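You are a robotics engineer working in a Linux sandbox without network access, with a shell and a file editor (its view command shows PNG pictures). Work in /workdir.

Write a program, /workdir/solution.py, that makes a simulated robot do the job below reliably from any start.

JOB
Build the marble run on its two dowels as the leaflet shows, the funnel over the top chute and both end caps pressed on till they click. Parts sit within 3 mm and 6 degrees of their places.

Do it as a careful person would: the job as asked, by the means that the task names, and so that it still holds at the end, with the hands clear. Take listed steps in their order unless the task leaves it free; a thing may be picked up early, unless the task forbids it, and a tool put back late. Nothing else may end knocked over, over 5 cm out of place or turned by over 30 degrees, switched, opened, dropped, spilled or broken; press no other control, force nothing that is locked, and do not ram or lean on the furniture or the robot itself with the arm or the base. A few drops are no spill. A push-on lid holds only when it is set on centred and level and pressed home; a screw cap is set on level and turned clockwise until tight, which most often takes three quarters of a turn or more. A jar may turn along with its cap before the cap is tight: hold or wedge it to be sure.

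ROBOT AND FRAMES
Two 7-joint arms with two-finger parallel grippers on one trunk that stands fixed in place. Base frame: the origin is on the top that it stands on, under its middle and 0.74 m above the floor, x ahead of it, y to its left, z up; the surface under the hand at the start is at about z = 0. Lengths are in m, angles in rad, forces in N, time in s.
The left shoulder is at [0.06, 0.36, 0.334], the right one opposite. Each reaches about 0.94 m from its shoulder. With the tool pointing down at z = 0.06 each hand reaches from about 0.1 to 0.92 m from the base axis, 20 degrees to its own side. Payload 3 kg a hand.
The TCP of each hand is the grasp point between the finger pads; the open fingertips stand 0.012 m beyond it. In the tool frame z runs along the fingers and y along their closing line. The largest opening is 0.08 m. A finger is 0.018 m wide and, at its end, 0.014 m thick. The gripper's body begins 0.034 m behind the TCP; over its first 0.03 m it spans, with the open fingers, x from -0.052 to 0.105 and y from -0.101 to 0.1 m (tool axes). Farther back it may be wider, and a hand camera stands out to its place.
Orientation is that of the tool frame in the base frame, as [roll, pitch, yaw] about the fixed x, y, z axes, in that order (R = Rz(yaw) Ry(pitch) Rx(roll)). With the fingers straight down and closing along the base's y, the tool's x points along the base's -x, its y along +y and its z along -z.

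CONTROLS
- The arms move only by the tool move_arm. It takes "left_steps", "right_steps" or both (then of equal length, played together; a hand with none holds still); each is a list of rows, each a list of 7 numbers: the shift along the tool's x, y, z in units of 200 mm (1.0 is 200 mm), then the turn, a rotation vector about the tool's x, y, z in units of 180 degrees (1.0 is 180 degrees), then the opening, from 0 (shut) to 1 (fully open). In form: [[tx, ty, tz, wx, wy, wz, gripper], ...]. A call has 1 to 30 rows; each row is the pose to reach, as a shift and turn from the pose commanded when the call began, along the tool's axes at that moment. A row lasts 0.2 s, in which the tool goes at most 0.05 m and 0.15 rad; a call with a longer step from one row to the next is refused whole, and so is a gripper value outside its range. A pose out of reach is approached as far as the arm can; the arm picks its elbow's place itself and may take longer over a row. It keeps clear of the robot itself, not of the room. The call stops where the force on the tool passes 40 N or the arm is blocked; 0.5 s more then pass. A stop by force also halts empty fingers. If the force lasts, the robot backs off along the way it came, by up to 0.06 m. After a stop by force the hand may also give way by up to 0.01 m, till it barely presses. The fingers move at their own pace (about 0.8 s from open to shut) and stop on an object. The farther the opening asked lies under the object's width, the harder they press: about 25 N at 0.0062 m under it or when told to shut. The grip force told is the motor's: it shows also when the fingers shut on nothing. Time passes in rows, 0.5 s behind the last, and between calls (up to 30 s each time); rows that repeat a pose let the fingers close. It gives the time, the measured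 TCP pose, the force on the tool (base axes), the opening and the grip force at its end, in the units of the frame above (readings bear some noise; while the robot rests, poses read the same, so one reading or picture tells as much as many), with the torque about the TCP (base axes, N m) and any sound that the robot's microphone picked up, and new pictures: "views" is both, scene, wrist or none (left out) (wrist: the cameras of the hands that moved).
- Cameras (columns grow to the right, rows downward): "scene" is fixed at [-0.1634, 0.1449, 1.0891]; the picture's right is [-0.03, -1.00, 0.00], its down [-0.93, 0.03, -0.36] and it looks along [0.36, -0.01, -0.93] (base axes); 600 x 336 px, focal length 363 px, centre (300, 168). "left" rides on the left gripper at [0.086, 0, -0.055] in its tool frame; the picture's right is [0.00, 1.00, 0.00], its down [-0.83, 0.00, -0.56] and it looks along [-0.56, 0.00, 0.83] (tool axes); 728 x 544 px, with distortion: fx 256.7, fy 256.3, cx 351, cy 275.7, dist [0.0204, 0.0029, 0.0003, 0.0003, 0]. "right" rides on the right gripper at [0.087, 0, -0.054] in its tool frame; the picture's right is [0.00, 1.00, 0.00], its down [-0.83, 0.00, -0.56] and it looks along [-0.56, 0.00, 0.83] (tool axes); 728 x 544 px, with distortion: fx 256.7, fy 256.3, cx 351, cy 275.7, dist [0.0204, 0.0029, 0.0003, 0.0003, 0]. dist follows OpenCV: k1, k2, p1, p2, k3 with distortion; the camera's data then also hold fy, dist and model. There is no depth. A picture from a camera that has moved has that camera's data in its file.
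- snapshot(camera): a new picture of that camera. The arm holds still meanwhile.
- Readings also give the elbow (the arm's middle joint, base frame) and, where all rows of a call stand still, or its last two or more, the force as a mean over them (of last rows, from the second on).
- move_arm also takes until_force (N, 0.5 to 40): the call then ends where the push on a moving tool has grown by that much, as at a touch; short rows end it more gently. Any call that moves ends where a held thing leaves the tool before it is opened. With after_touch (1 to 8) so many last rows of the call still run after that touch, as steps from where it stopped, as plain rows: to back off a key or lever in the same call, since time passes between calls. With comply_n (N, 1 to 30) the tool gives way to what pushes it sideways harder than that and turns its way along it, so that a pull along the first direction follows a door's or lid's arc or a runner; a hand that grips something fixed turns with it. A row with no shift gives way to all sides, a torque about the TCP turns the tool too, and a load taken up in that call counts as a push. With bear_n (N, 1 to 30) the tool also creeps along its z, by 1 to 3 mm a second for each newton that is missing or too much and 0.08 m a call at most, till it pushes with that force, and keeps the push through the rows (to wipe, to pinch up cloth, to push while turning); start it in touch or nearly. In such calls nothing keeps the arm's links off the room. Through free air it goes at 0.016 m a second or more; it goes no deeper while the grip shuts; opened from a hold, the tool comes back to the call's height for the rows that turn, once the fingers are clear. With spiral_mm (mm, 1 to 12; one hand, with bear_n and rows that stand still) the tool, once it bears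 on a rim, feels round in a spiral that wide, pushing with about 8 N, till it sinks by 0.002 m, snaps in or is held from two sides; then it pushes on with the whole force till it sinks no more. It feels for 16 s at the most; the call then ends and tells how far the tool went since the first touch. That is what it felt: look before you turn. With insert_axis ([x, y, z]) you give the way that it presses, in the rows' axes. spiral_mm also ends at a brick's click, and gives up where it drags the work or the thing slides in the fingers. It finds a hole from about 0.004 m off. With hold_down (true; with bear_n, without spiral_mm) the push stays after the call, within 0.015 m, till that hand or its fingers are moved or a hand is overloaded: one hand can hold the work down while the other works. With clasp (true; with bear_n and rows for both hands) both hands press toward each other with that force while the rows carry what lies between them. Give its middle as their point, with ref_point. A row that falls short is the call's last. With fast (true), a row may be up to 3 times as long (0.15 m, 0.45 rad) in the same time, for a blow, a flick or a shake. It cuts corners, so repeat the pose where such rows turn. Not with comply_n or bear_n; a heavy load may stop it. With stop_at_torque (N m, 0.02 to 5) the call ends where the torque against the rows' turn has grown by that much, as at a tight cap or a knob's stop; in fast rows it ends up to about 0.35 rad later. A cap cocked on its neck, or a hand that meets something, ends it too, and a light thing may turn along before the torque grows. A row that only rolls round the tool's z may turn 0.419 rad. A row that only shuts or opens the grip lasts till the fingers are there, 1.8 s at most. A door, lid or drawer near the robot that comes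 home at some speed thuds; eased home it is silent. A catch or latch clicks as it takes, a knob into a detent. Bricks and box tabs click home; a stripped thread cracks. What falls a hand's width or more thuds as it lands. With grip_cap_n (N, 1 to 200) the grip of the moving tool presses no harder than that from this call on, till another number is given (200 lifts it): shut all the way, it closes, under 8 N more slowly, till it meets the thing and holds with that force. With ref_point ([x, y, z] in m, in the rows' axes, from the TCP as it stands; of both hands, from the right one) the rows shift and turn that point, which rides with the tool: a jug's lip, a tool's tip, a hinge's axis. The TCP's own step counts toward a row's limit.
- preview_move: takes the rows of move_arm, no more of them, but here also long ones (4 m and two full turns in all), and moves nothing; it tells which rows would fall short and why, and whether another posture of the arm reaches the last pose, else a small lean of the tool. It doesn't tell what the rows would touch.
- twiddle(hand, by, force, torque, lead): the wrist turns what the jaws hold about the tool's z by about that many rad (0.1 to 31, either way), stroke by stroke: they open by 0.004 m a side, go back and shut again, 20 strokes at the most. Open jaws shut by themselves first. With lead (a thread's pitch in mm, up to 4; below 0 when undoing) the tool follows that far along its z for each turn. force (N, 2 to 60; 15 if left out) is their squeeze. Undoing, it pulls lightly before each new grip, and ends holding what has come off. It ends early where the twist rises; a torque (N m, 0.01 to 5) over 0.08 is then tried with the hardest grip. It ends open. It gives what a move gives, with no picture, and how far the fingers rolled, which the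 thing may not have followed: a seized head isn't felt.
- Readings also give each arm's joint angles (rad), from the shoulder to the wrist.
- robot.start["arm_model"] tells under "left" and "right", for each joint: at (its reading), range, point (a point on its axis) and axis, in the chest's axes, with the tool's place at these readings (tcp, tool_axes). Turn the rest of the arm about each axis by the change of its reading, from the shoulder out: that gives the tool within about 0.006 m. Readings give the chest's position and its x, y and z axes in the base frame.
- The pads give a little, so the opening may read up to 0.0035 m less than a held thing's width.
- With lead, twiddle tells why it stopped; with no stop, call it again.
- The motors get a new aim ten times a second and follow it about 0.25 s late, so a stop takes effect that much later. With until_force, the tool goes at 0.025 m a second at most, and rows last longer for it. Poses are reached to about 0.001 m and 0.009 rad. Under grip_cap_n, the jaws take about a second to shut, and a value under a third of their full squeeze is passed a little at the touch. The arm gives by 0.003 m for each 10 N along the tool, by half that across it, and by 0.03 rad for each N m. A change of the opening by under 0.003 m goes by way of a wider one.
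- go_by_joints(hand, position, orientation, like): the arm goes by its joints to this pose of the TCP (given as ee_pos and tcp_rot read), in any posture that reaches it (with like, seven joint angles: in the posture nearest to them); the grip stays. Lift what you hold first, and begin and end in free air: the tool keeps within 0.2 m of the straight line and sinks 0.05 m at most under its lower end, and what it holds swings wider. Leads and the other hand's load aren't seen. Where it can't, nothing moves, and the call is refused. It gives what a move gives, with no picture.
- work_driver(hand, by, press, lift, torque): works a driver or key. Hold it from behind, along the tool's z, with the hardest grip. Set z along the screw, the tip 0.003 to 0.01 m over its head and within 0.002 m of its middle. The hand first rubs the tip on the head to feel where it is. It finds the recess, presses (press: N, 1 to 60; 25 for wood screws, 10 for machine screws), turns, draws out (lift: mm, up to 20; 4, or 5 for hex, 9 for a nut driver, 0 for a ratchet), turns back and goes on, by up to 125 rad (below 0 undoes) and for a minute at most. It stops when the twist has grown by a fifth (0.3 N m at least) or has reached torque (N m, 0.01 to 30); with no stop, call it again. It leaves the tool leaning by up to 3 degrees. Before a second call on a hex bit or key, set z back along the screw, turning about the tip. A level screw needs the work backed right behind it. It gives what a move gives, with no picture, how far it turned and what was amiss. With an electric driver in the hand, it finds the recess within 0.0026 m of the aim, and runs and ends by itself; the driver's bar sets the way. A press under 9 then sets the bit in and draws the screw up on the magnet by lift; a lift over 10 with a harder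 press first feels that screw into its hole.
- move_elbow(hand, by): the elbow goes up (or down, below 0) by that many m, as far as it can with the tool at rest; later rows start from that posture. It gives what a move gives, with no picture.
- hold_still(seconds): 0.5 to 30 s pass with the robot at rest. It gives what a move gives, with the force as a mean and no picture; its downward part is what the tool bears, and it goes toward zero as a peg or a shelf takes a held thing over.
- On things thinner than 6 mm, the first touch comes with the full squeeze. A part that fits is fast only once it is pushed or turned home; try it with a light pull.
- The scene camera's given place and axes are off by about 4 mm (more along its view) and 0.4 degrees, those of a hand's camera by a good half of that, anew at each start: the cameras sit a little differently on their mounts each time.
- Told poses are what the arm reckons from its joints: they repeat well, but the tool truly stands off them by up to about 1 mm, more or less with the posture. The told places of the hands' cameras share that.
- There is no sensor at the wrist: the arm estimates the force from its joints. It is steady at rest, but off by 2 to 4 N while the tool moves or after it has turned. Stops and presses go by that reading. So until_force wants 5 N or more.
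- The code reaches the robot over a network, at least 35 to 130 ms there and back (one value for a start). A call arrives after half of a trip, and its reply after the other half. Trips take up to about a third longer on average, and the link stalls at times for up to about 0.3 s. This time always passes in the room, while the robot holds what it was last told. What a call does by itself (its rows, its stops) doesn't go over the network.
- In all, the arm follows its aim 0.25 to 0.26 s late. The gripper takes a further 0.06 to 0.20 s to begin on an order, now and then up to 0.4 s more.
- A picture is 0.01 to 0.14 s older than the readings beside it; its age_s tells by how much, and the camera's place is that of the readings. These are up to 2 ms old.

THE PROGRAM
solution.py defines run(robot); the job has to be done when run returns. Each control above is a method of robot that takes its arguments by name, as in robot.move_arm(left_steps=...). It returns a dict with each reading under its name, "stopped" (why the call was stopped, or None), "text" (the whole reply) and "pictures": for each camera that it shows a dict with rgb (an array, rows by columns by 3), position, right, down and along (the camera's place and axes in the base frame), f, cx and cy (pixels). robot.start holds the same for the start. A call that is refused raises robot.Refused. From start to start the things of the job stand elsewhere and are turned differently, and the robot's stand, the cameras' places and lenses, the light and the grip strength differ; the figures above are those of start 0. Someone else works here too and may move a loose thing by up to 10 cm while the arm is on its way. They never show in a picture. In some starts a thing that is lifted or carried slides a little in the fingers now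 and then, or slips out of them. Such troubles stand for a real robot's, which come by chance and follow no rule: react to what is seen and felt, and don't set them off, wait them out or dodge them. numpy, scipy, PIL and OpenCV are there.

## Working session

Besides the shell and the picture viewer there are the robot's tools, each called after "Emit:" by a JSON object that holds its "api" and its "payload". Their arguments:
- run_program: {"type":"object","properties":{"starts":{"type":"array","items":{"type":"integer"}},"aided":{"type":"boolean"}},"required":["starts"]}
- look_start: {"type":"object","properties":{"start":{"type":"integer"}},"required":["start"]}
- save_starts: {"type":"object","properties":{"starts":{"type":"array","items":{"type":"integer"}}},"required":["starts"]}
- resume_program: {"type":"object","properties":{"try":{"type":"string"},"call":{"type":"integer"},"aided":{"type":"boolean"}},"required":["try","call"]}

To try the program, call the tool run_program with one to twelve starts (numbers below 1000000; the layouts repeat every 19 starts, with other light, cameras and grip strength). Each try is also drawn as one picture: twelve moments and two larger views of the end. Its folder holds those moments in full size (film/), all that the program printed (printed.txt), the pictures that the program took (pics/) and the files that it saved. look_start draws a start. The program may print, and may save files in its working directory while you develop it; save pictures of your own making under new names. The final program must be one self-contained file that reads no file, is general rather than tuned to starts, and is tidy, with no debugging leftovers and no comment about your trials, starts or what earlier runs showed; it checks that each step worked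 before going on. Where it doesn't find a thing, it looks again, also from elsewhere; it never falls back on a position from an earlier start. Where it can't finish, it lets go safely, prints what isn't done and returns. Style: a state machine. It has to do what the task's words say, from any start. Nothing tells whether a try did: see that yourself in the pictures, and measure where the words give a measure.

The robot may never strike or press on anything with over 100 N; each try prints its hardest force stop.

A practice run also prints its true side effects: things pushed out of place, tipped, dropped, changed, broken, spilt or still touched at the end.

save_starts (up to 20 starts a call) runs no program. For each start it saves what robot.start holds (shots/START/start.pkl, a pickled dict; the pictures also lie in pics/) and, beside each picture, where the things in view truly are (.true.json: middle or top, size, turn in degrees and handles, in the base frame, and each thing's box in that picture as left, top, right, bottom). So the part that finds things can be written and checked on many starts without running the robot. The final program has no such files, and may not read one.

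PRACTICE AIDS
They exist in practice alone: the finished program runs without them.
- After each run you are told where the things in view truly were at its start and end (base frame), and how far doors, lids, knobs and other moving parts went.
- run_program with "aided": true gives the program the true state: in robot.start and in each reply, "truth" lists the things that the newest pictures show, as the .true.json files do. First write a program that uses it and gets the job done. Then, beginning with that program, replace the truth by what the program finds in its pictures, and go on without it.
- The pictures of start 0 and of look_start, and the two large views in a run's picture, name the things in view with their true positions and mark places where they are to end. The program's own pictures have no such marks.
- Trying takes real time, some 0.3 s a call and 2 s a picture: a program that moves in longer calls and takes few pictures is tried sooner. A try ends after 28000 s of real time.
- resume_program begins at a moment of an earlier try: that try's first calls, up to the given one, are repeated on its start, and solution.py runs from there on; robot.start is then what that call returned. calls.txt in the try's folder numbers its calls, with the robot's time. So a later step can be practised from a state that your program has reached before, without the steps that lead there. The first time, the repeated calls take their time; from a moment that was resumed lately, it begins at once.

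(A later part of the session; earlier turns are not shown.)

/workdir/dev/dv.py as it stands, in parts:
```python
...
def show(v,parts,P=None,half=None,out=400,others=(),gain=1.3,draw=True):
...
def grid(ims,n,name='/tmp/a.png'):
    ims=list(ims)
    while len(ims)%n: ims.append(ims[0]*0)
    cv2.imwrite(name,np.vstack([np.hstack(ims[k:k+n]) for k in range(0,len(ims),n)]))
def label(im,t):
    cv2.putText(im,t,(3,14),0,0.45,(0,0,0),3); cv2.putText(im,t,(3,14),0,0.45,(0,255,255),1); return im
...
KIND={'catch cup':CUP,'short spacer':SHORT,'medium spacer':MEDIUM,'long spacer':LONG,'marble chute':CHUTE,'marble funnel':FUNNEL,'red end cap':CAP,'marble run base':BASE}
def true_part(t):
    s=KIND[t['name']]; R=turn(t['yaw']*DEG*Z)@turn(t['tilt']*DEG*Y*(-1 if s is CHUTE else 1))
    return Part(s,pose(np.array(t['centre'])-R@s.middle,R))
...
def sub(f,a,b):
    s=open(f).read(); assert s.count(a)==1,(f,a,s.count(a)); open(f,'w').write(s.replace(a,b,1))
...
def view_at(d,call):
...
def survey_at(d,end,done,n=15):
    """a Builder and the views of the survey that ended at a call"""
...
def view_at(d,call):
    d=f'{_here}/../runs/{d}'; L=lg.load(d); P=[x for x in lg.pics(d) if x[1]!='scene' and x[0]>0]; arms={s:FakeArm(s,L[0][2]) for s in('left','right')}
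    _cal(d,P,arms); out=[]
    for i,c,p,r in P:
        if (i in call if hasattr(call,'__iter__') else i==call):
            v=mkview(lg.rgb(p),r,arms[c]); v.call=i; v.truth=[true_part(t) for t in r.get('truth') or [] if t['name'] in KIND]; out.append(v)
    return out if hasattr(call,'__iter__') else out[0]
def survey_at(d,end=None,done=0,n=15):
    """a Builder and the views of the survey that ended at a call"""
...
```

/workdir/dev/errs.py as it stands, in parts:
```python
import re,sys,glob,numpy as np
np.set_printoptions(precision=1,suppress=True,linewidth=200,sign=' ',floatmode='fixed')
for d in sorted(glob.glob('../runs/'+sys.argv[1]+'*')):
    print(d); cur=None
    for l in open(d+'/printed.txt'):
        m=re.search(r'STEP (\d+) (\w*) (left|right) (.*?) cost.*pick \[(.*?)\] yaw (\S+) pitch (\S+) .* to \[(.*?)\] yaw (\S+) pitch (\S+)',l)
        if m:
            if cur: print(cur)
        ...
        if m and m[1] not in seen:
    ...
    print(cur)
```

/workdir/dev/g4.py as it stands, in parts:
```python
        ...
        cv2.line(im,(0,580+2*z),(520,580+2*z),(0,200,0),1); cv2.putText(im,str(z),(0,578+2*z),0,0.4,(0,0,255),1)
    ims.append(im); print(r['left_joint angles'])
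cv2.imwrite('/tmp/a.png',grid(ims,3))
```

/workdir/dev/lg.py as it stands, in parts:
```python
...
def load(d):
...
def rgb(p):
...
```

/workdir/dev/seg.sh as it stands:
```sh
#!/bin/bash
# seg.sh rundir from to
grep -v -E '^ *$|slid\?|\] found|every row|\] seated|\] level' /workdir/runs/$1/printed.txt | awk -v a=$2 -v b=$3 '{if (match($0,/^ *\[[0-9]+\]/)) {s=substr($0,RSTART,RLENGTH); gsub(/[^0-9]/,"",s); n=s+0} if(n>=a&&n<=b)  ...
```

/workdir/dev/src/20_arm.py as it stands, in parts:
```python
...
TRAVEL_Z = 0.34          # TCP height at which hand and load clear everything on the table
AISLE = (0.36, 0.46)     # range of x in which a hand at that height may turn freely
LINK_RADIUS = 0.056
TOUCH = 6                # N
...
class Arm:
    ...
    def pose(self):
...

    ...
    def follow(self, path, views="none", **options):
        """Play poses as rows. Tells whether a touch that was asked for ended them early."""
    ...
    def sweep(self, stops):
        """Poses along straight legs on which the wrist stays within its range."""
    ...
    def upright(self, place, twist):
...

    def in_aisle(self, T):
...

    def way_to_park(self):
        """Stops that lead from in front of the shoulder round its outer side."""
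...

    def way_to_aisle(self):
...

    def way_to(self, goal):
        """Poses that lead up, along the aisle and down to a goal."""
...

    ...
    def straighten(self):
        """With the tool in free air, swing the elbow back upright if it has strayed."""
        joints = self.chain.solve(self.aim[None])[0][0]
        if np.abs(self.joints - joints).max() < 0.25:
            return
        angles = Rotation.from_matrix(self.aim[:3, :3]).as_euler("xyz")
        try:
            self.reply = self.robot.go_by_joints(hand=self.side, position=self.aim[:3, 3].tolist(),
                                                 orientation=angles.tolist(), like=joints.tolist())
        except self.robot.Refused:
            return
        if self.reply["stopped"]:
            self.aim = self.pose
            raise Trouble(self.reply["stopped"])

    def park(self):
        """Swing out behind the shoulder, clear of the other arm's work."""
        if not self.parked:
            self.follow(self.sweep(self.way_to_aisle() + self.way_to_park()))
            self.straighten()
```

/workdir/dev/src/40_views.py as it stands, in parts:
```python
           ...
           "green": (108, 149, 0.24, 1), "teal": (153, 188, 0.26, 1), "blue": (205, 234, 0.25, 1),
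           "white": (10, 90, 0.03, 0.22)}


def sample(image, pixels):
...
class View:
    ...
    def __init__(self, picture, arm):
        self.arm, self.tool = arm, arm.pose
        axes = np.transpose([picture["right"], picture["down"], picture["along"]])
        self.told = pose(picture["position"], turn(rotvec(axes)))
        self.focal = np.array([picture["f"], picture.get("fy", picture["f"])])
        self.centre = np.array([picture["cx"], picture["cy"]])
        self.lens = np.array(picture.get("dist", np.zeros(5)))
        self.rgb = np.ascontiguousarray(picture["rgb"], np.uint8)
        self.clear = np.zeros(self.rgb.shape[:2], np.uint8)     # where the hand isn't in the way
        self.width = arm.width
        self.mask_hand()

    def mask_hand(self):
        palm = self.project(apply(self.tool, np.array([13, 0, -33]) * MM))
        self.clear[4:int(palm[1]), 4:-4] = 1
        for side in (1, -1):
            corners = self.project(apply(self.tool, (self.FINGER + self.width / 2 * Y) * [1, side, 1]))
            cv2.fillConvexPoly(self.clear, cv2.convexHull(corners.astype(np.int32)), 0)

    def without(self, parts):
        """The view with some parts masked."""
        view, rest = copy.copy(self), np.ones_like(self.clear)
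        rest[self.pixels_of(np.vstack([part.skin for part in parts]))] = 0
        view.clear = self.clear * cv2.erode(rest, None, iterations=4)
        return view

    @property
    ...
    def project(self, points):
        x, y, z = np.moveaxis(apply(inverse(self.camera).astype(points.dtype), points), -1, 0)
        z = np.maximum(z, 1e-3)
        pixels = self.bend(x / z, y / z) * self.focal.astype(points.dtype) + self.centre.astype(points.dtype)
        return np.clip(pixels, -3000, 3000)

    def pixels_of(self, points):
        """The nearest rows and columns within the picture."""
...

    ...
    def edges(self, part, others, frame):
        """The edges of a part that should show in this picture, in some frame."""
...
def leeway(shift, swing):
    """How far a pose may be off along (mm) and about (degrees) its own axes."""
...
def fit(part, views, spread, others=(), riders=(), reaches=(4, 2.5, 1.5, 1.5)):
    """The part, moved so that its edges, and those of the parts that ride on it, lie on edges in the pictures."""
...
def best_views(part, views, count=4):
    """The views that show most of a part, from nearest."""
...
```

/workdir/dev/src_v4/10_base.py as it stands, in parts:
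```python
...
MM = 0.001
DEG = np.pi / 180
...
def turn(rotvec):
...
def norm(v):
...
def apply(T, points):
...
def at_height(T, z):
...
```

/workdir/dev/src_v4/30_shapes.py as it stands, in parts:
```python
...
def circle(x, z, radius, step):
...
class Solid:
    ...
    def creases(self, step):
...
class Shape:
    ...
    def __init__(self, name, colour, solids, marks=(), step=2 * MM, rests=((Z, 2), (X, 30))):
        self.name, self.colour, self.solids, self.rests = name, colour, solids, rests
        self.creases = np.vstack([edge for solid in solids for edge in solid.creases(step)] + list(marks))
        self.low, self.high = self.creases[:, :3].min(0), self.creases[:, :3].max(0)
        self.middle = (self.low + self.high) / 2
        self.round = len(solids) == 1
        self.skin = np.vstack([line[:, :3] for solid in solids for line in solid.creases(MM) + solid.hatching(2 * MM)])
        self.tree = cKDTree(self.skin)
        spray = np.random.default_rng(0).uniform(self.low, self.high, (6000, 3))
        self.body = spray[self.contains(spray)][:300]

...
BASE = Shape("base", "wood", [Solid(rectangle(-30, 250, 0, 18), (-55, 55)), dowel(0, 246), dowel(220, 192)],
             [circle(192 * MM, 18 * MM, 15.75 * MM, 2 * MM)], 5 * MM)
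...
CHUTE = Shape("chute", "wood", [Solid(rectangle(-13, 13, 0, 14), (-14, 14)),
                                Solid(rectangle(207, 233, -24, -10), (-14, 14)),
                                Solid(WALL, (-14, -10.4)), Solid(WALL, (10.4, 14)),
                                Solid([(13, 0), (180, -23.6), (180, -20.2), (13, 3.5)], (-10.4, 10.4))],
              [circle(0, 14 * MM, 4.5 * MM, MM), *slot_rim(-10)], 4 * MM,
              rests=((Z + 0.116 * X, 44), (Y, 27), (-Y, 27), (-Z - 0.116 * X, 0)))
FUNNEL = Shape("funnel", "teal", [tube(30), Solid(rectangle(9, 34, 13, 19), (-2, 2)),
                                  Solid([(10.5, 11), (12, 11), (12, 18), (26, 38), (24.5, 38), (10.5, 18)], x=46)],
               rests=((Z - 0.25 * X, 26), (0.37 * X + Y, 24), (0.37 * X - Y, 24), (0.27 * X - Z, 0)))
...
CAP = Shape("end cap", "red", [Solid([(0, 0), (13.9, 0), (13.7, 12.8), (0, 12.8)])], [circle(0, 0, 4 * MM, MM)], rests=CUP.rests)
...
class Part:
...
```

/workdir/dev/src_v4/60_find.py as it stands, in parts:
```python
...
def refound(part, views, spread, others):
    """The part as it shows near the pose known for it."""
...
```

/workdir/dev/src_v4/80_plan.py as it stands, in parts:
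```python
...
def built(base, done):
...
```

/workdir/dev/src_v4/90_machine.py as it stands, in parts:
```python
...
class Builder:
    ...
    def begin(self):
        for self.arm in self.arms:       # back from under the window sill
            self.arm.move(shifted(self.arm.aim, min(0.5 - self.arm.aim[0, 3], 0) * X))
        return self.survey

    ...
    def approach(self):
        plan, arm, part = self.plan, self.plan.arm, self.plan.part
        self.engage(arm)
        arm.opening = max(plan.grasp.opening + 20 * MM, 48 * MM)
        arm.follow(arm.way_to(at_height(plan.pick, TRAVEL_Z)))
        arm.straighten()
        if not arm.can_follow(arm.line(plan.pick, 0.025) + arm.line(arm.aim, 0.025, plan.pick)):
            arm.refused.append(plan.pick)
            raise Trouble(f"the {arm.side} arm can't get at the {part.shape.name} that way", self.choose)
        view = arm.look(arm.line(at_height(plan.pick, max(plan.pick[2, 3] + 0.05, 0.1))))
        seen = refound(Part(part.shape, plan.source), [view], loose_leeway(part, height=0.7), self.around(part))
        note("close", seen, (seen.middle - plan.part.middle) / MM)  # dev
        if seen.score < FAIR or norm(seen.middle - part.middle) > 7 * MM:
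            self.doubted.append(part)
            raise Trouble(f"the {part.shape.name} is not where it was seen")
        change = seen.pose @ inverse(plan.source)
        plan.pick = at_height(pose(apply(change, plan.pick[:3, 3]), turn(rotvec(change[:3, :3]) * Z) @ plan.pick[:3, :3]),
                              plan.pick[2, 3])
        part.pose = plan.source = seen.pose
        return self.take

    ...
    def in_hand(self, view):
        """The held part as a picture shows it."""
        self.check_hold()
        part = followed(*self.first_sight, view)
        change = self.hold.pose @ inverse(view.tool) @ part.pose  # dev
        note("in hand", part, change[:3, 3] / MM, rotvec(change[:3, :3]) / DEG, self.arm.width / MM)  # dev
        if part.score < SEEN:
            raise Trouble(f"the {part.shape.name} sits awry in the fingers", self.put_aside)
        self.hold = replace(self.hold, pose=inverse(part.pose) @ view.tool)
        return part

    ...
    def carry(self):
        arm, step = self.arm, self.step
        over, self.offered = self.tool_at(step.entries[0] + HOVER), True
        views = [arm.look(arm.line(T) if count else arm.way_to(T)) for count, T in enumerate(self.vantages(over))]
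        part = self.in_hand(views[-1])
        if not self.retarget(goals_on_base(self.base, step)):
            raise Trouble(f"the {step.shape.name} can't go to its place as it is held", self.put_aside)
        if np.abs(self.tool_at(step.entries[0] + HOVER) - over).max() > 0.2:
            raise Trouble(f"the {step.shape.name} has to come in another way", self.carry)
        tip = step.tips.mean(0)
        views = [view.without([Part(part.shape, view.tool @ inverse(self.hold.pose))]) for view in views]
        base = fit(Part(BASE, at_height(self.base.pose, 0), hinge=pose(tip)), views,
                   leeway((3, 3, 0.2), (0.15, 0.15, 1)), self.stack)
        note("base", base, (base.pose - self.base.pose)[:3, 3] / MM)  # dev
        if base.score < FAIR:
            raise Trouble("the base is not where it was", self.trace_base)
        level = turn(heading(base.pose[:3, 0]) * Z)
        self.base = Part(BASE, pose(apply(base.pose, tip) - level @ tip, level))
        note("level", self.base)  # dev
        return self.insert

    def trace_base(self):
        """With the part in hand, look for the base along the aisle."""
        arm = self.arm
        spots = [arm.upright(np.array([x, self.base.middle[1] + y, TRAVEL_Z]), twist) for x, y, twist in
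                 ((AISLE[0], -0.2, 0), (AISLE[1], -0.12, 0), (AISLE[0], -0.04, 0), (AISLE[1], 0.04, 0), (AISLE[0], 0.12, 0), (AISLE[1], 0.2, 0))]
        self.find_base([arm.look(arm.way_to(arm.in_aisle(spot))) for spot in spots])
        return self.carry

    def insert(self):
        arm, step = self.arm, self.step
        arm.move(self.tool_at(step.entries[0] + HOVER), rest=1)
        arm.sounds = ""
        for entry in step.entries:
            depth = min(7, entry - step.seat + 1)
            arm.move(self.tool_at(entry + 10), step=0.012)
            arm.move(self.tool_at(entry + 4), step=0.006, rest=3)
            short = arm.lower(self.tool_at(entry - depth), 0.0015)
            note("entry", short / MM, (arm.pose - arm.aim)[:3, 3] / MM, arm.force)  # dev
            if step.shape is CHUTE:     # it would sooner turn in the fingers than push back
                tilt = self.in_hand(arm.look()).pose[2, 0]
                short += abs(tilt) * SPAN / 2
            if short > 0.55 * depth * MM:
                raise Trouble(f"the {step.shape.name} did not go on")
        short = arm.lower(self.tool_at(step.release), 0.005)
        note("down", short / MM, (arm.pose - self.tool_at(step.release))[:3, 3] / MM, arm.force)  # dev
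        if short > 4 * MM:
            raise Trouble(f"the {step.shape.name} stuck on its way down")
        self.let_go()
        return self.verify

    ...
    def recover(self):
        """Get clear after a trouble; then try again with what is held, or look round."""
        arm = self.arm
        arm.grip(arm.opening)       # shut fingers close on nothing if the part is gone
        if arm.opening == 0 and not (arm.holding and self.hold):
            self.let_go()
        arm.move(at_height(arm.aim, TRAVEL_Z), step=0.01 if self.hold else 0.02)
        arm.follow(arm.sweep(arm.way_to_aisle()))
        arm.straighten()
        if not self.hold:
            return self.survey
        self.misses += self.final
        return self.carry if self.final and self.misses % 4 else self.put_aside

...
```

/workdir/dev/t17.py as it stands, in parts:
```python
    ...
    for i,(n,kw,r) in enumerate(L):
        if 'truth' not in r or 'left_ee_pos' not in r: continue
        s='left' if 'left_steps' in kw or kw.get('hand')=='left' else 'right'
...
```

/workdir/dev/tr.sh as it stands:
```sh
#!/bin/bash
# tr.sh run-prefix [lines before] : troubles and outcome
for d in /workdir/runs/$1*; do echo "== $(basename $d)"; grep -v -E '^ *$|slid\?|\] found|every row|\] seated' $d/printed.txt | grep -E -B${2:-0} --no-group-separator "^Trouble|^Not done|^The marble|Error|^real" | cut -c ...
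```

```bash
cd /workdir/dev; ./tr.sh 020; grep -h "DROP" ../runs/020*/printed.txt | wc -l; python errs.py 020 2>&1 | tail -22
```

```text
== 020_start61
Trouble: the end cap is not where it was seen
real 617 cpu 34
== 020_start62
real 701 cpu 46
== 020_start63
real 463 cpu 26
== 020_start69
Trouble: the fingers met something on their way round the chute
real 477 cpu 29
== 020_start70
real 509 cpu 27
== 020_start71
real 735 cpu 52
== 020_start75
Trouble: the fingers met something on their way round the end cap
Trouble: the cup is not where it was seen
real 443 cpu 27
== 020_start76
Trouble: the fingers missed the cup
Trouble: stopped (left hand): the force on the tool passed its limit at 40 N (the readings are from after the stop); the commanded pose is now the measured one
real 710 cpu 65
== 020_start77
Trouble: the base is not where it was
Trouble: the base is not to be seen
Trouble: the base is not where it was
Trouble: the base is not to be seen
Not done: chute, short spacer, long spacer, chute, long spacer, short spacer, chute, funnel, end cap, end cap
real 403 cpu 40
== 020_start78
Trouble: the short spacer is not where it was seen
Trouble: the short spacer is not where it was seen
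real 528 cpu 27
62
 0  l cup    y130>233 p-21 cl [-0.4  0.2  0.4] in [-0.4  0.3  0.6] le [-0.3  0.1  0.2] e1.5
 1  l medium y160>165 p -7 cl [-0.1  0.1  0.5] in [ 0.0 -0.4  0.2] le [-0.1 -0.0 -0.0] e-0.
 2  l short  y340>330 p-14 cl [ 0.4  0.5 -0.1] in [-0.1  0.0  0.1] le [ 0.0  0.1  0.0] e-0.
 3  r chute  y348> 90 p-25 cl [-0.6  0.4  0.1] in [ 0.7  0.7  0.1] le [ 0.8  0.3 -0.0] e0.2 e0.0
 4  l short  y340> 15 p  7 cl [ 0.3  0.0  0.4] in [-0.4  0.0  0.6] le [ 0.1  0.2  0.1] e0.1
 5  l long s y200>195 p -0 cl [-0.2 -0.2  0.3] in [-0.4 -0.5  0.5] le [-0.4  0.2 -0.0] e0.3
../runs/020_start75
None
../runs/020_start76
 0D l cup    y170>150 p-37 cl [-0.3  0.6  0.1] in [-0.2  0.1  0.1]
 0  l cup    y110>308 p-21 cl [ 0.7 -0.4  1.0]
 0  l cup    y190>233 p-29 cl [ 0.1  0.2  0.3] in [ 0.8 -0.2  0.8] le [ 0.3 -0.2  0.1] e1.5
 1  r medium y250>240 p -0 cl [ 1.0 -0.3 -0.6] in [ 0.3  0.1 -0.7] le [ 0.5 -0.2  0.0] e0.0
 2  r short  y280>255 p  0 cl [ 0.3 -0.4 -0.6] in [ 0.4  0.1 -0.9] le [ 0.5 -0.7 -0.1] e-0.
 3  l chute  y168> 90 p-20 cl [-0.1  0.8 -0.0] in [-0.0  0.3 -0.3] le [-0.1 -0.2 -0.0] e0.6 e0.0
../runs/020_start77
 0  l cup    y 80>308 p-21 cl [ 0.3  0.8 -0.6] in [-0.7  0.3 -0.8] le [-1.0  0.2 -0.3] e1.1
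 1  l medium y 60> 90 p  0 cl [-0.4  1.1 -0.7] in [ 0.5  0.9 -0.2] le [ 0.3  0.7 -0.2] e0.4
 2  l short  y160>150 p  7 cl [ 0.7 -0.3 -0.6] in [ 0.1  0.5 -0.6] le [ 0.5  0.3 -0.1] e-0.
 3  l chute  y  1> 90 p 12 cl [-0.7  1.2 -1.0] in [ 0.9  1.1 -0.4]
../runs/020_start78
None
```

```bash
cd /workdir/dev; W=190 ./seg.sh 020_start77 80 120 | head -30; echo; W=190 ./seg.sh 020_start76 28 75 | head -30; grep -B3 "passed its limit" ../runs/020_start76/printed.txt | cut -c1-200 | head; grep -h "base base" ../runs/020*/printed.txt | grep -o "sc [0-9.]*" | sort | tr '\n' ' '
```

```text
[82] entry -0.02 [ 0.2 -0.5 -0. ] [1.6 1.8 1.2]
[83] down -0.02 [ 0.1 -0.7 -0. ] [0.3 0.1 0.7]
  [84] move_arm heard: thud
[85] verify short spacer [364.7 -65.2  30. ] [  0.    0.  -89.8] sc 0.43 <err [-0.3  0.8 -0. ] y-119 t0>
[85] STEP 3  left chute cost 12.6 w28 pick [339 272  33] yaw 1 pitch 12 grasp [150   0  -3] yaw 180 pitch 12 to [365   5  63] yaw 90 pitch 12
[90] close chute [379.3 273.2  33. ] [   0.1   -0.4 -179.5] sc 0.53 <err [-0.7  1.2 -1. ] y-180 t0> [-0.1  0.4 -0.4]
[92] at pick [-0.3 -0.4  0.4] 33.60
[93] grip 26.80 [ 0.8 -1.2  1. ]
[93] pinched chute [379.5 273.5  33.6] [   0.3   -0.3 -179.7] sc 0.53 <err [-0.5  0.5 -0.4] y-180 t0>
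[94] vantages 3.55 [  60.  120.  120. -120.]
[97] in hand chute [483.9 -75.1 285.6] [  0.2  -0.  -89.6] sc 0.51 <err [-1.1  0.9 -0.4] y-90 t0> [-0.   0.1  0.2] [ 0.1  0.1 -0. ] 26.80
[97] retarget 0.32
[97] base base [364.1  45.1 123. ] [ -0.   -0.  -89.9] sc 0.24 <err [-0.9  0.1  0. ] y-90 t0> [-0.2  0.   0. ]
Trouble: the base is not where it was
Trouble: the base is not to be seen
[105] vantages 3.55 [  60.  120.  120. -120.]
[107] in hand chute [483.9 -74.8 286.2] [ -0.1  -0.  -89.7] sc 0.52 <err [-1.1  0.2 -0.8] y-90 t0> [ 0.  -0.4 -0.2] [-0.2 -0.1  0.1] 26.80
[107] retarget 0.32
[107] base base [364.  45. 123.] [ -0.   -0.1 -89.9] sc 0.23 <err [-1.  0. -0.] y-90 t0> [-0.3 -0.1 -0. ]
Trouble: the base is not where it was
Trouble: the base is not to be seen
[113] retarget 5.53
  [114] move_arm heard: thud | stopped in row 30 (left hand): the held thing left the tool
Not done: chute, short spacer, long spacer, chute, long spacer, short spacer, chute, funnel, end cap, end cap
real 403 cpu 40

[28] STEP 0 DETOUR left cup cost 12.6 w30 pick [ 96 -14  20] yaw 170 pitch -37 grasp [-2  0 20] yaw 0 pitch -37 to [176 -36  20] yaw 150 pitch -37
[36] close cup [ 94.2 -13.6   9.1] [  0.1   0.1 170. ] sc 0.64 <err [ 0.2 -0.6  0.1] y116 t0> [0.3 0.4 0.2]
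[38] at pick [-0.1  0.1  0.4] 38.20
[39] grip 28.80 [-3.  -0.5 -2.4]
[39] pinched cup [ 94.2 -13.5   9.1] [  0.1   0.1 170.1] sc 0.15 <err [0.2 0.5 0.1] y116 t0>
[41] in hand cup [174.1 -35.2 329.1] [  0.1   0.1 149.9] sc 0.63 <err [ 0.1 -0.2  0.1] y116 t1> [0.4 0.2 0.2] [ 0. -0.  0.] 29.20
[41] retarget 7.18
[45] set down cup [173.6 -36.    9.6] [  0.    0.1 150. ] sc 0.71 <err [-0.4 -0.   0.6] y96 t0>
[45] STEP 0  left cup cost 6.7 w30 pick [174 -38  20] yaw 110 pitch -21 grasp [-2  0 20] yaw 0 pitch -21 to [363  14  34] yaw 308 pitch -21
[48] close cup [174.1 -35.2  10. ] [ -0.1   0.1 110. ] sc 0.70 <err [0.1 0.8 1. ] y96 t0> [0.4 0.8 0.4]
[50] at pick [ 0.2 -0.3  0.5] 37.80
[51] grip 0.00 [ 0.7 -0.5 -0.2]
Trouble: the fingers missed the cup
[202] vantages 0.29 [ 0. 60. 60. 60.]
  [204] move_arm heard: thud
[204] DROP long spacer [405.2  63.2 339.7]
  [215] go_by_joints stopped (left hand): the force on the tool passed its limit at 40 N (the readings are from after the stop); the commanded pose is now the measured one
Trouble: stopped (left hand): the force on the tool passed its limit at 40 N (the readings are from after the stop); the commanded pose is now the measured one
  [219] move_arm stopped in row 3 (left hand): the force on the tool passed its limit at 40 N (the readings are from after the stop); the commanded pose is now the measured one
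sc 0.23 sc 0.24 sc 0.35 sc 0.58 sc 0.60 sc 0.60 sc 0.61 sc 0.66 sc 0.66 sc 0.67 sc 0.68 sc 0.68 sc 0.69 sc 0.70 sc 0.72 sc 0.73 sc 0.73 sc 0.74 sc 0.74 sc 0.75 sc 0.76 sc 0.77 sc 0.78 sc 0.78 
```

```bash
cd /workdir/dev; python - <<'E'
from dv import *
vs=view_at('020_start77',[96,97,99,101]); print([v.call for v in vs])
base=Part(BASE,pose([.365,.155,0],turn(-90*DEG*Z))); ims=[]
for v in vs:
    im=v.rgb[:,:,::-1].copy()
    for p in v.project(v.edges(base,built(base,3),np.eye(4))[:,:3]): cv2.circle(im,tuple(int(round(x)) for x in p),1,(0,255,0),-1)
    ims.append(im)
grid(ims,2)
L=lg.load('../runs/020_start76')
for i in range(204,222):
    n,kw,r=L[i]; print(i,n,[k for k in kw if 'steps' in k],kw.get('hand',''),r.get('left_ee_pos'),r.get('right_ee_pos'),r.get('left_joint angles'),r.get('left_force'),kw.get('like') and np.round(kw['like'],2))
E
```

```text
[96, 97, 99, 101]
204 move_arm ['right_steps']  [-0.3002, 0.6619, 0.3401] [0.4052, 0.0632, 0.3397] [-2.365, -0.237, -0.073, 2.311, -0.023, 1.068, 0.016] [2.7, -10.2, 4.5] None
205 move_arm ['right_steps']  [-0.3002, 0.6619, 0.3401] [0.4052, 0.0632, 0.3401] [-2.365, -0.237, -0.073, 2.311, -0.023, 1.068, 0.016] [2.2, -10.8, 4.5] None
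206 move_arm ['right_steps']  [-0.3002, 0.6619, 0.3401] [0.4052, 0.0632, 0.3401] [-2.365, -0.237, -0.073, 2.311, -0.023, 1.068, 0.016] [2.8, -10.7, 5.0] None
207 move_arm ['right_steps']  [-0.3002, 0.6619, 0.3401] [0.4052, 0.0632, 0.3401] [-2.365, -0.237, -0.073, 2.311, -0.023, 1.068, 0.016] [2.6, -10.8, 4.6] None
208 move_arm ['right_steps']  [-0.3002, 0.6619, 0.3401] [0.4052, 0.0632, 0.3401] [-2.365, -0.237, -0.073, 2.311, -0.023, 1.068, 0.016] [2.4, -11.0, 4.9] None
209 go_by_joints [] right [-0.3002, 0.6619, 0.3401] [0.4059, 0.0623, 0.3401] [-2.365, -0.237, -0.073, 2.311, -0.023, 1.068, 0.016] [1.8, -10.7, 4.7] [ 0.89 -0.01 -0.    2.06 -0.    1.09 -0.24]
210 move_arm ['right_steps']  [-0.3002, 0.6618, 0.3401] [-0.076, -0.7175, 0.3397] [-2.365, -0.237, -0.075, 2.311, -0.023, 1.068, 0.016] [1.8, -8.9, 5.5] None
211 move_arm ['right_steps']  [-0.3001, 0.6619, 0.34] [-0.3002, -0.6625, 0.3403] [-2.363, -0.237, -0.075, 2.311, -0.023, 1.07, 0.016] [3.4, -9.4, 5.0] None
212 go_by_joints [] right [-0.3001, 0.6619, 0.3401] [-0.3002, -0.6629, 0.3405] [-2.363, -0.237, -0.075, 2.311, -0.023, 1.068, 0.017] [0.6, -9.5, 4.0] [-2.44 -0.24 -0.    2.31 -0.    1.07  0.  ]
213 move_arm ['left_steps']  [0.4359, 0.2614, 0.3403] [-0.3001, -0.6629, 0.3407] [-0.703, -0.763, 0.836, 2.512, 0.565, 1.257, -0.696] [1.5, -2.0, 2.5] None
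214 move_arm ['left_steps']  [0.5971, -0.1513, 0.34] [-0.3001, -0.6629, 0.3406] [-1.646, -1.114, 1.997, 0.97, 0.052, 1.491, -1.559] [3.0, -0.1, 0.7] None
215 go_by_joints [] left [0.6203, -0.063, 0.3581] [-0.3002, -0.6627, 0.3404] [0.26, 0.581, 0.576, 1.258, -0.36, 1.428, -1.119] [-2.8, 0.1, 2.0] [ 0.99  0.85 -0.01  0.91 -0.86  1.67 -1.24]
216 move_arm ['left_steps']  [0.6196, -0.0635, 0.3578] [-0.3003, -0.6627, 0.3405] [0.26, 0.579, 0.578, 1.264, -0.361, 1.424, -1.117] [-2.6, 0.6, 0.1] None
217 move_arm ['left_steps']  [0.6196, -0.0635, 0.3578] [-0.3003, -0.6627, 0.3405] [0.26, 0.579, 0.578, 1.264, -0.361, 1.424, -1.117] [-2.7, 0.7, 0.4] None
218 move_arm ['left_steps']  [0.6212, -0.0647, 0.3527] [-0.3004, -0.6627, 0.3405] [0.236, 0.539, 0.583, 1.349, -0.363, 1.321, -1.107] [-4.5, 2.4, 21.6] None
219 move_arm ['left_steps']  [0.5991, -0.0629, 0.3497] [-0.3002, -0.6627, 0.3406] [0.208, 0.471, 0.602, 1.463, -0.333, 1.274, -1.103] [-0.6, -0.1, -0.3] None
220 move_arm ['left_steps']  [0.3957, 0.4661, 0.3419] [-0.3001, -0.6627, 0.3405] [-0.588, -0.648, 0.257, 2.635, 0.166, 1.143, -0.141] [-0.7, -6.3, 4.6] None
221 move_arm ['left_steps']  [-0.3005, 0.6621, 0.3442] [-0.3001, -0.6628, 0.3405] [-1.723, -0.312, -0.674, 2.302, -0.216, 1.094, 0.171] [1.8, -10.7, 4.3] None
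```

View /tmp/a.png

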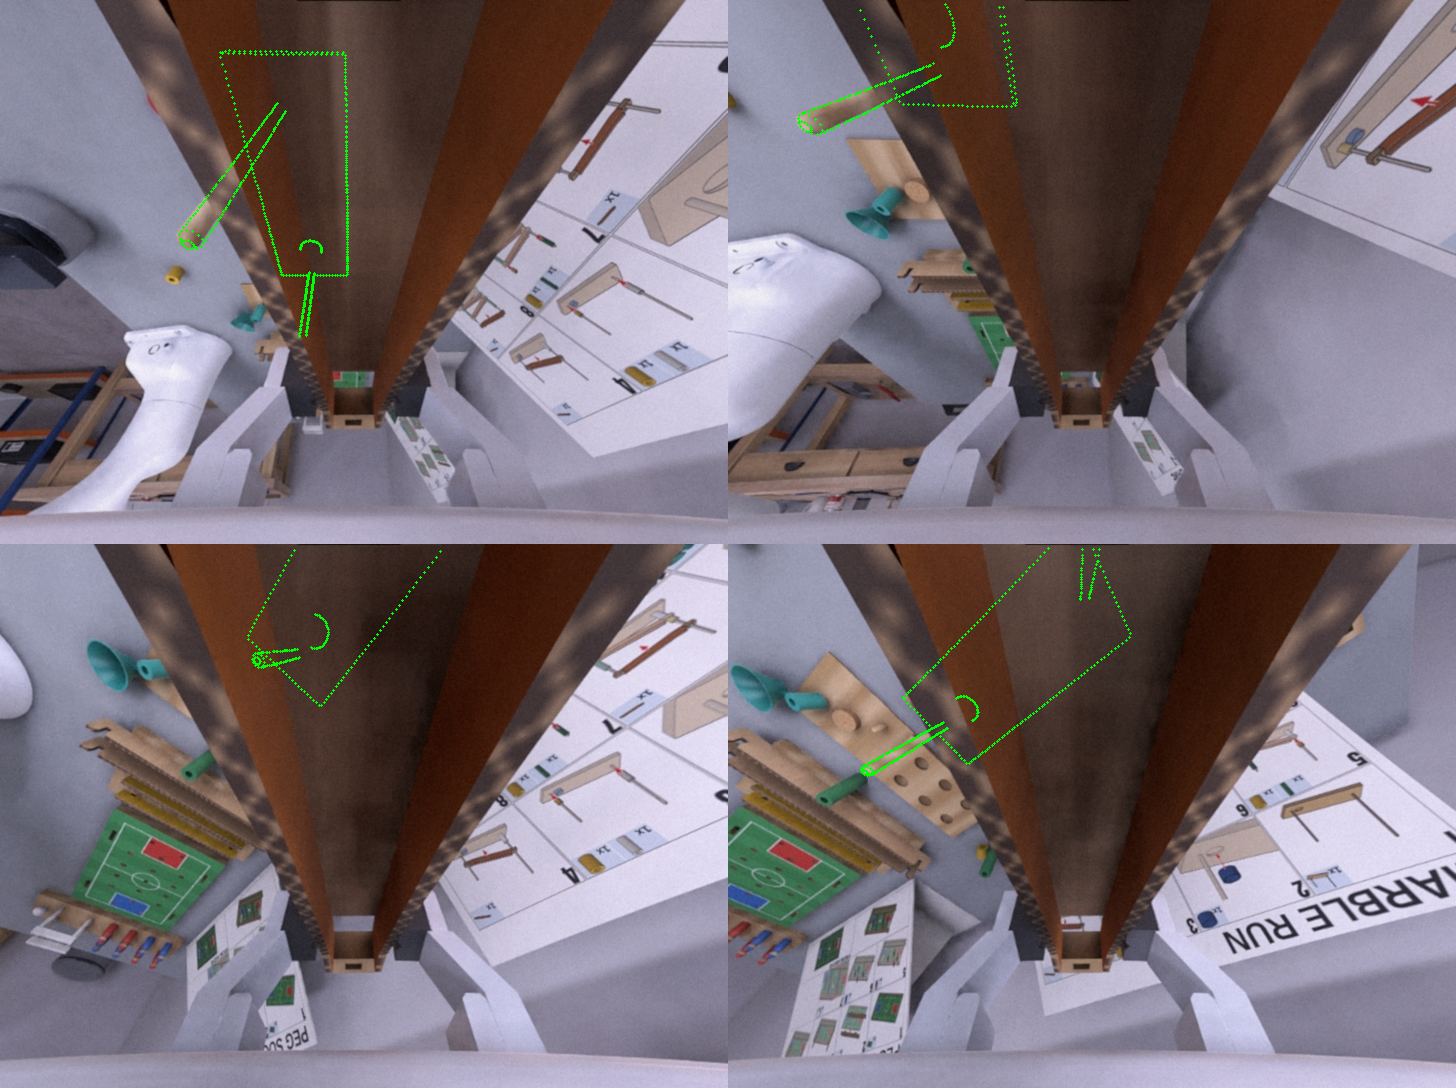

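```bash
cd /workdir/dev; python - <<'E'
from dv import sub
import re
sub('src/30_shapes.py','''        self.creases = np.vstack([edge for solid in solids for edge in solid.creases(step)] + list(marks))
''','''        self.frames = [np.vstack(solid.creases(step)) for solid in solids]
        self.creases = np.vstack([*self.frames, *marks])
''')
sub('src/40_views.py','''        self.width = arm.width
        self.mask_hand()

    def mask_hand(self):
        palm = self.project(apply(self.tool, np.array([13, 0, -33]) * MM))
        self.clear[4:int(palm[1]), 4:-4] = 1
        for side in (1, -1):
            corners = self.project(apply(self.tool, (self.FINGER + self.width / 2 * Y) * [1, side, 1]))
            cv2.fillConvexPoly(self.clear, cv2.convexHull(corners.astype(np.int32)), 0)

    def without(self, parts):
        """The view with some parts masked."""
        view, rest = copy.copy(self), np.ones_like(self.clear)
        rest[self.pixels_of(np.vstack([part.skin for part in parts]))] = 0
        view.clear = self.clear * cv2.erode(rest, None, iterations=4)
        return view
''','''        self.clear = self.outside(apply(self.tool, (self.FINGER + self.width / 2 * Y) * [1, side, 1]) for side in (1, -1))
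        palm = int(self.project(apply(self.tool, np.array([13, 0, -33]) * MM))[1])
        self.clear[:4] = self.clear[palm:] = self.clear[:, :4] = self.clear[:, -4:] = 0

    def outside(self, hulls):
        """A mask of the pixels that lie outside some convex bodies."""
        mask = np.ones(self.rgb.shape[:2], np.uint8)
        for pixels in map(self.project, hulls):
            pixels = pixels[np.abs(pixels).max(1) < FAR_OUT]
            if len(pixels):
                cv2.fillConvexPoly(mask, cv2.convexHull(np.int32(pixels + 0.5)), 0)
        return mask

    def without(self, parts):
        """The view with some parts masked."""
        view = copy.copy(self)
        rest = self.outside(apply(part.pose, frame[:, :3]) for part in parts for frame in part.shape.frames)
        view.clear = self.clear * cv2.erode(rest, None, iterations=3)
        return view
''')
sub('src/40_views.py','''        self.clear = np.zeros(self.rgb.shape[:2], np.uint8)     # where the hand isn't in the way
''','')
sub('src/40_views.py','self.arm, self.tool = arm, arm.pose','self.arm, self.tool, self.width = arm, arm.pose, arm.width')
sub('src/40_views.py','np.clip(pixels, -3000, 3000)','np.clip(pixels, -FAR_OUT, FAR_OUT)')
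sub('src/40_views.py','''"white": (10, 90, 0.03, 0.22)}
''','''"white": (10, 90, 0.03, 0.22)}
FAR_OUT = 3000      # pixel position of what lies beside or behind the camera
''')
sub('src/20_arm.py','''        if np.abs(self.joints - joints).max() < 0.25:
''','''        if np.abs(self.joints - joints).max() < 0.25 or self.aim[0, 3] > SILL_ZONE:
''')
sub('src/20_arm.py','''LINK_RADIUS =''','''SILL_ZONE = 0.505        # x beyond which it may meet the window sill
LINK_RADIUS =''')
sub('src/20_arm.py','''    def park(self):''','''    def travel(self, *legs):
        """Sweep along legs of stops, keeping the elbow upright."""
        for stops in legs:
            self.follow(self.sweep(stops))
            self.straighten()

    def park(self):''')
sub('src/20_arm.py','''            self.follow(self.sweep(self.way_to_aisle() + self.way_to_park()))
            self.straighten()
''','''            self.travel(self.way_to_aisle() + self.way_to_park())
''')
sub('src/90_machine.py','''        arm.follow(arm.way_to(at_height(plan.pick, TRAVEL_Z)))
        arm.straighten()
''','''        arm.travel(arm.way_to_aisle(), [arm.in_aisle(plan.pick)], [at_height(plan.pick, TRAVEL_Z)])
''')
sub('src/90_machine.py','''        arm.follow(arm.sweep(arm.way_to_aisle()))
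        arm.straighten()
''','''        arm.travel(arm.way_to_aisle())
''')
sub('src/90_machine.py','min(0.5 - self.arm.aim[0, 3], 0)','min(SILL_ZONE - self.arm.aim[0, 3], 0)')
sub('src/90_machine.py','''        base = fit(Part(BASE, at_height(self.base.pose, 0), hinge=pose(tip)), views,
                   leeway((3, 3, 0.2), (0.15, 0.15, 1)), self.stack)''','''        base = refound(Part(BASE, at_height(self.base.pose, 0), hinge=pose(tip)), views,
                       leeway((3, 3, 0.2), (0.15, 0.15, 1)), self.stack)''')
sub('src/90_machine.py','self.trace_base)','self.put_aside)')
s=open('src/90_machine.py').read(); a=s.index('    def trace_base'); b=s.index('    def insert'); open('src/90_machine.py','w').write(s[:a]+s[b:])
E
grep -n "def sweep" -A14 src/20_arm.py | tail -5; python - <<'E'
from dv import *
import re
ims=[]; S=[]
for d in sorted(glob.glob('../runs/020*')):
    ends=[int(x) for x in re.findall(r'\[(\d+)\] SURVEY END',open(d+'/printed.txt').read())]; k=re.findall(r'SURVEY END (\d+)',open(d+'/printed.txt').read())
    b0,_=survey_at(d); old=b0.truth
    for e in ends:
        b,vs=survey_at(d,e,int(k[0])); S.append((os.path.basename(d),e,int(k[0])))
        for t in b.truth:
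            if min([norm(t['centre']-o['centre']) for o in old if o['name']==t['name']]+[1])>.004 and KIND[t['name']] in (CHUTE,FUNNEL):
                p=true_part(t)
                if abs(t['centre'][2]-.064)<.001: continue
                ims.append(label(show(best_views(p,vs)[0],[p],half=.13 if p.shape is CHUTE else .06,out=300,draw=False,gain=1.1),f"{d[-2:]}:{e} {t['centre']*1000} y{t['yaw']:.0f} t{t['tilt']}"))
        old=b.truth
pickle.dump(S,open('cache/drops.pkl','wb')); grid(ims,5)
E
```

```text
207-                step = self.upright(place, twist) @ pose(rotation=turn([x, y, z]))
208-                path += self.line(step, 0.045, path[-1]) if np.abs(step - path[-1]).max() > 1e-6 else []
209-        return path[1:]
210-
211-    def upright(self, place, twist):
```

View /tmp/a.png

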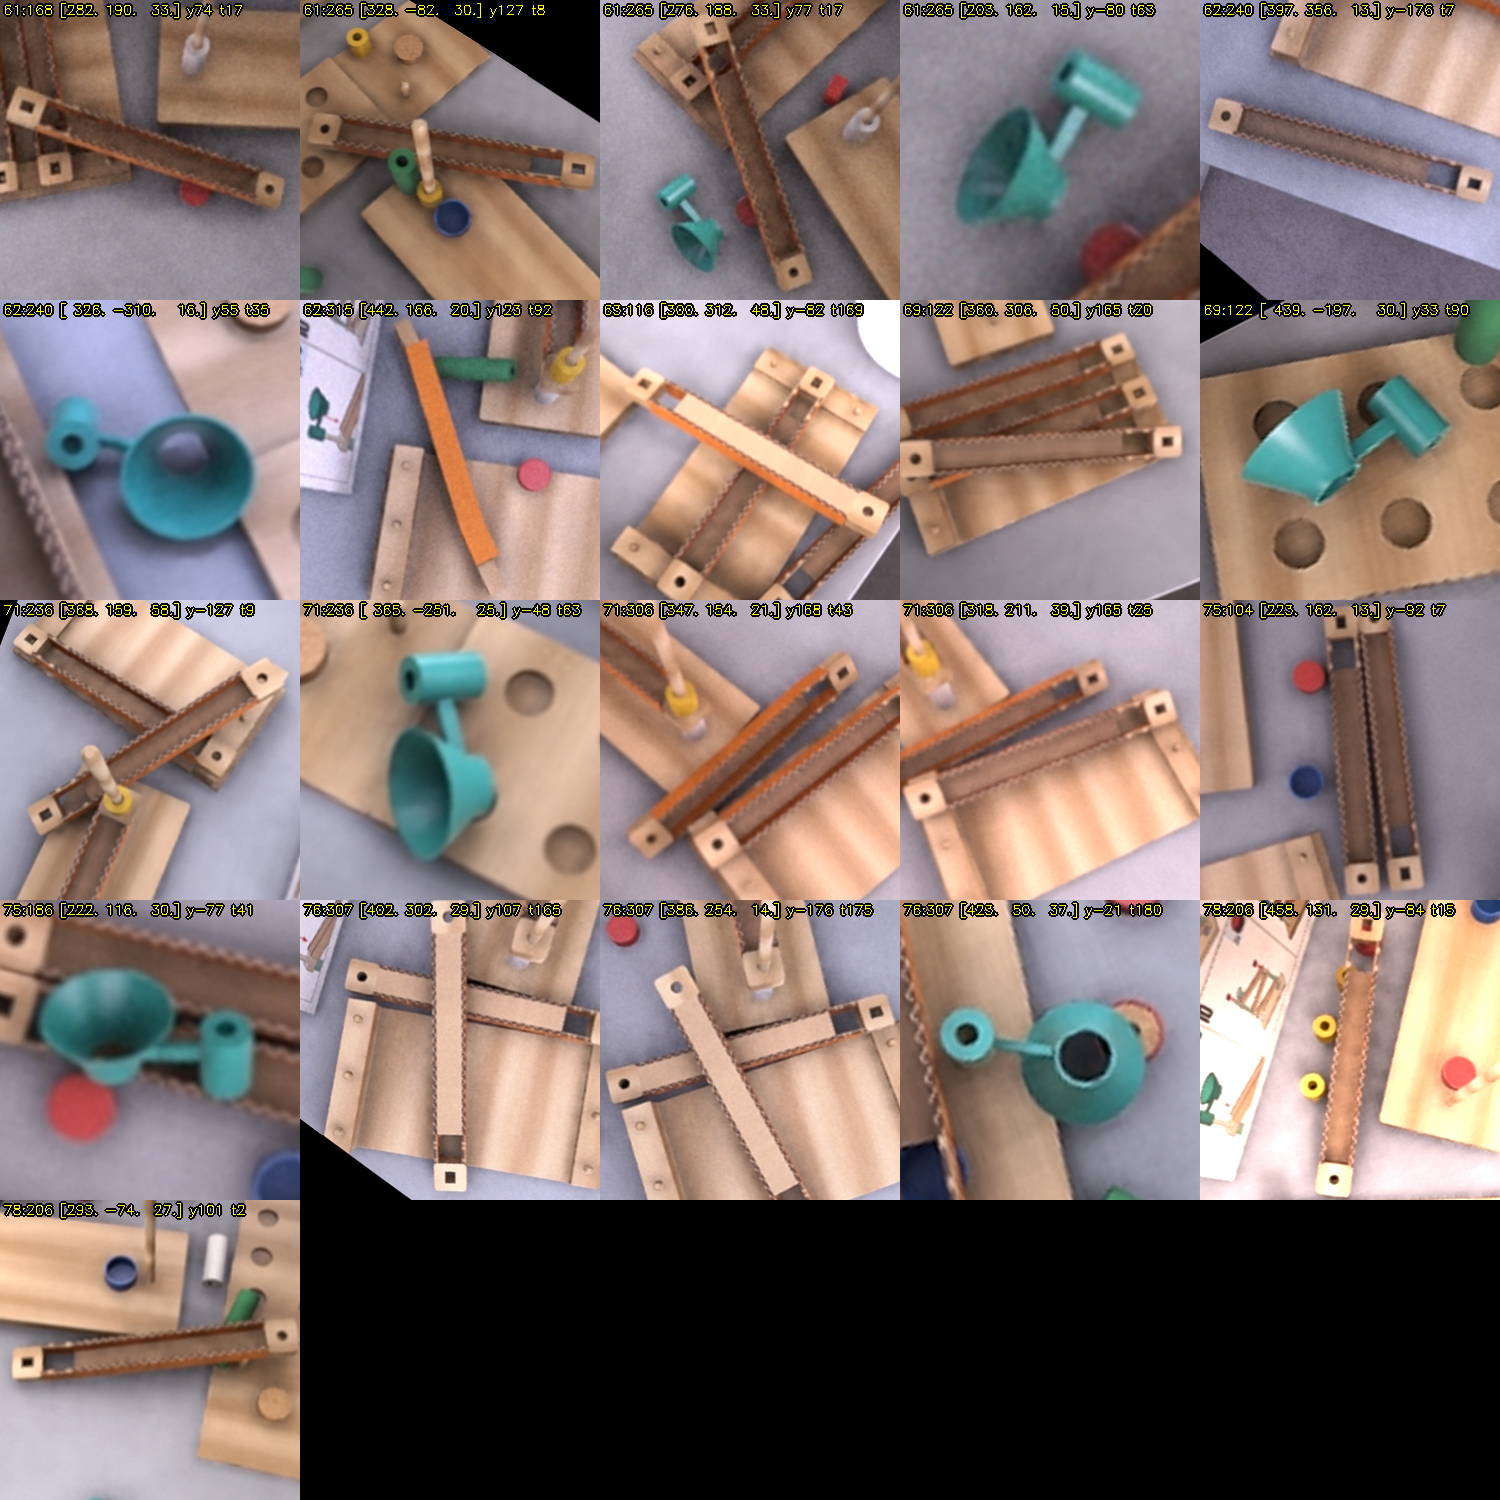

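```bash
cd /workdir/dev; python - <<'E'
from dv import *
ims=[]; last=None
for d,e,k in pickle.load(open('cache/drops.pkl','rb')):
        if d!=last: old=survey_at(d)[0].truth; last=d
        b,vs=survey_at(d,e,k)
        for t in b.truth:
            if min([norm(t['centre']-o['centre']) for o in old if o['name']==t['name']]+[1])>.004 and KIND[t['name']] not in (CHUTE,FUNNEL,BASE) and (t['tilt']>0 or KIND[t['name']] is CAP):
                p=true_part(t)
                for v in best_views(p,vs)[:1+2*(p.shape is CAP and t['tilt']>45)]:
                    ims.append(label(show(v,[p],half=.035 if p.shape is CAP else .05,out=215,draw=False,gain=1.1),f"{d[-2:]}:{e} z{t['centre'][2]*1000:.0f} y{t['yaw']:.0f} t{t['tilt']}"))
        old=b.truth
grid(ims,7)
E
```

```text
(no output)
```

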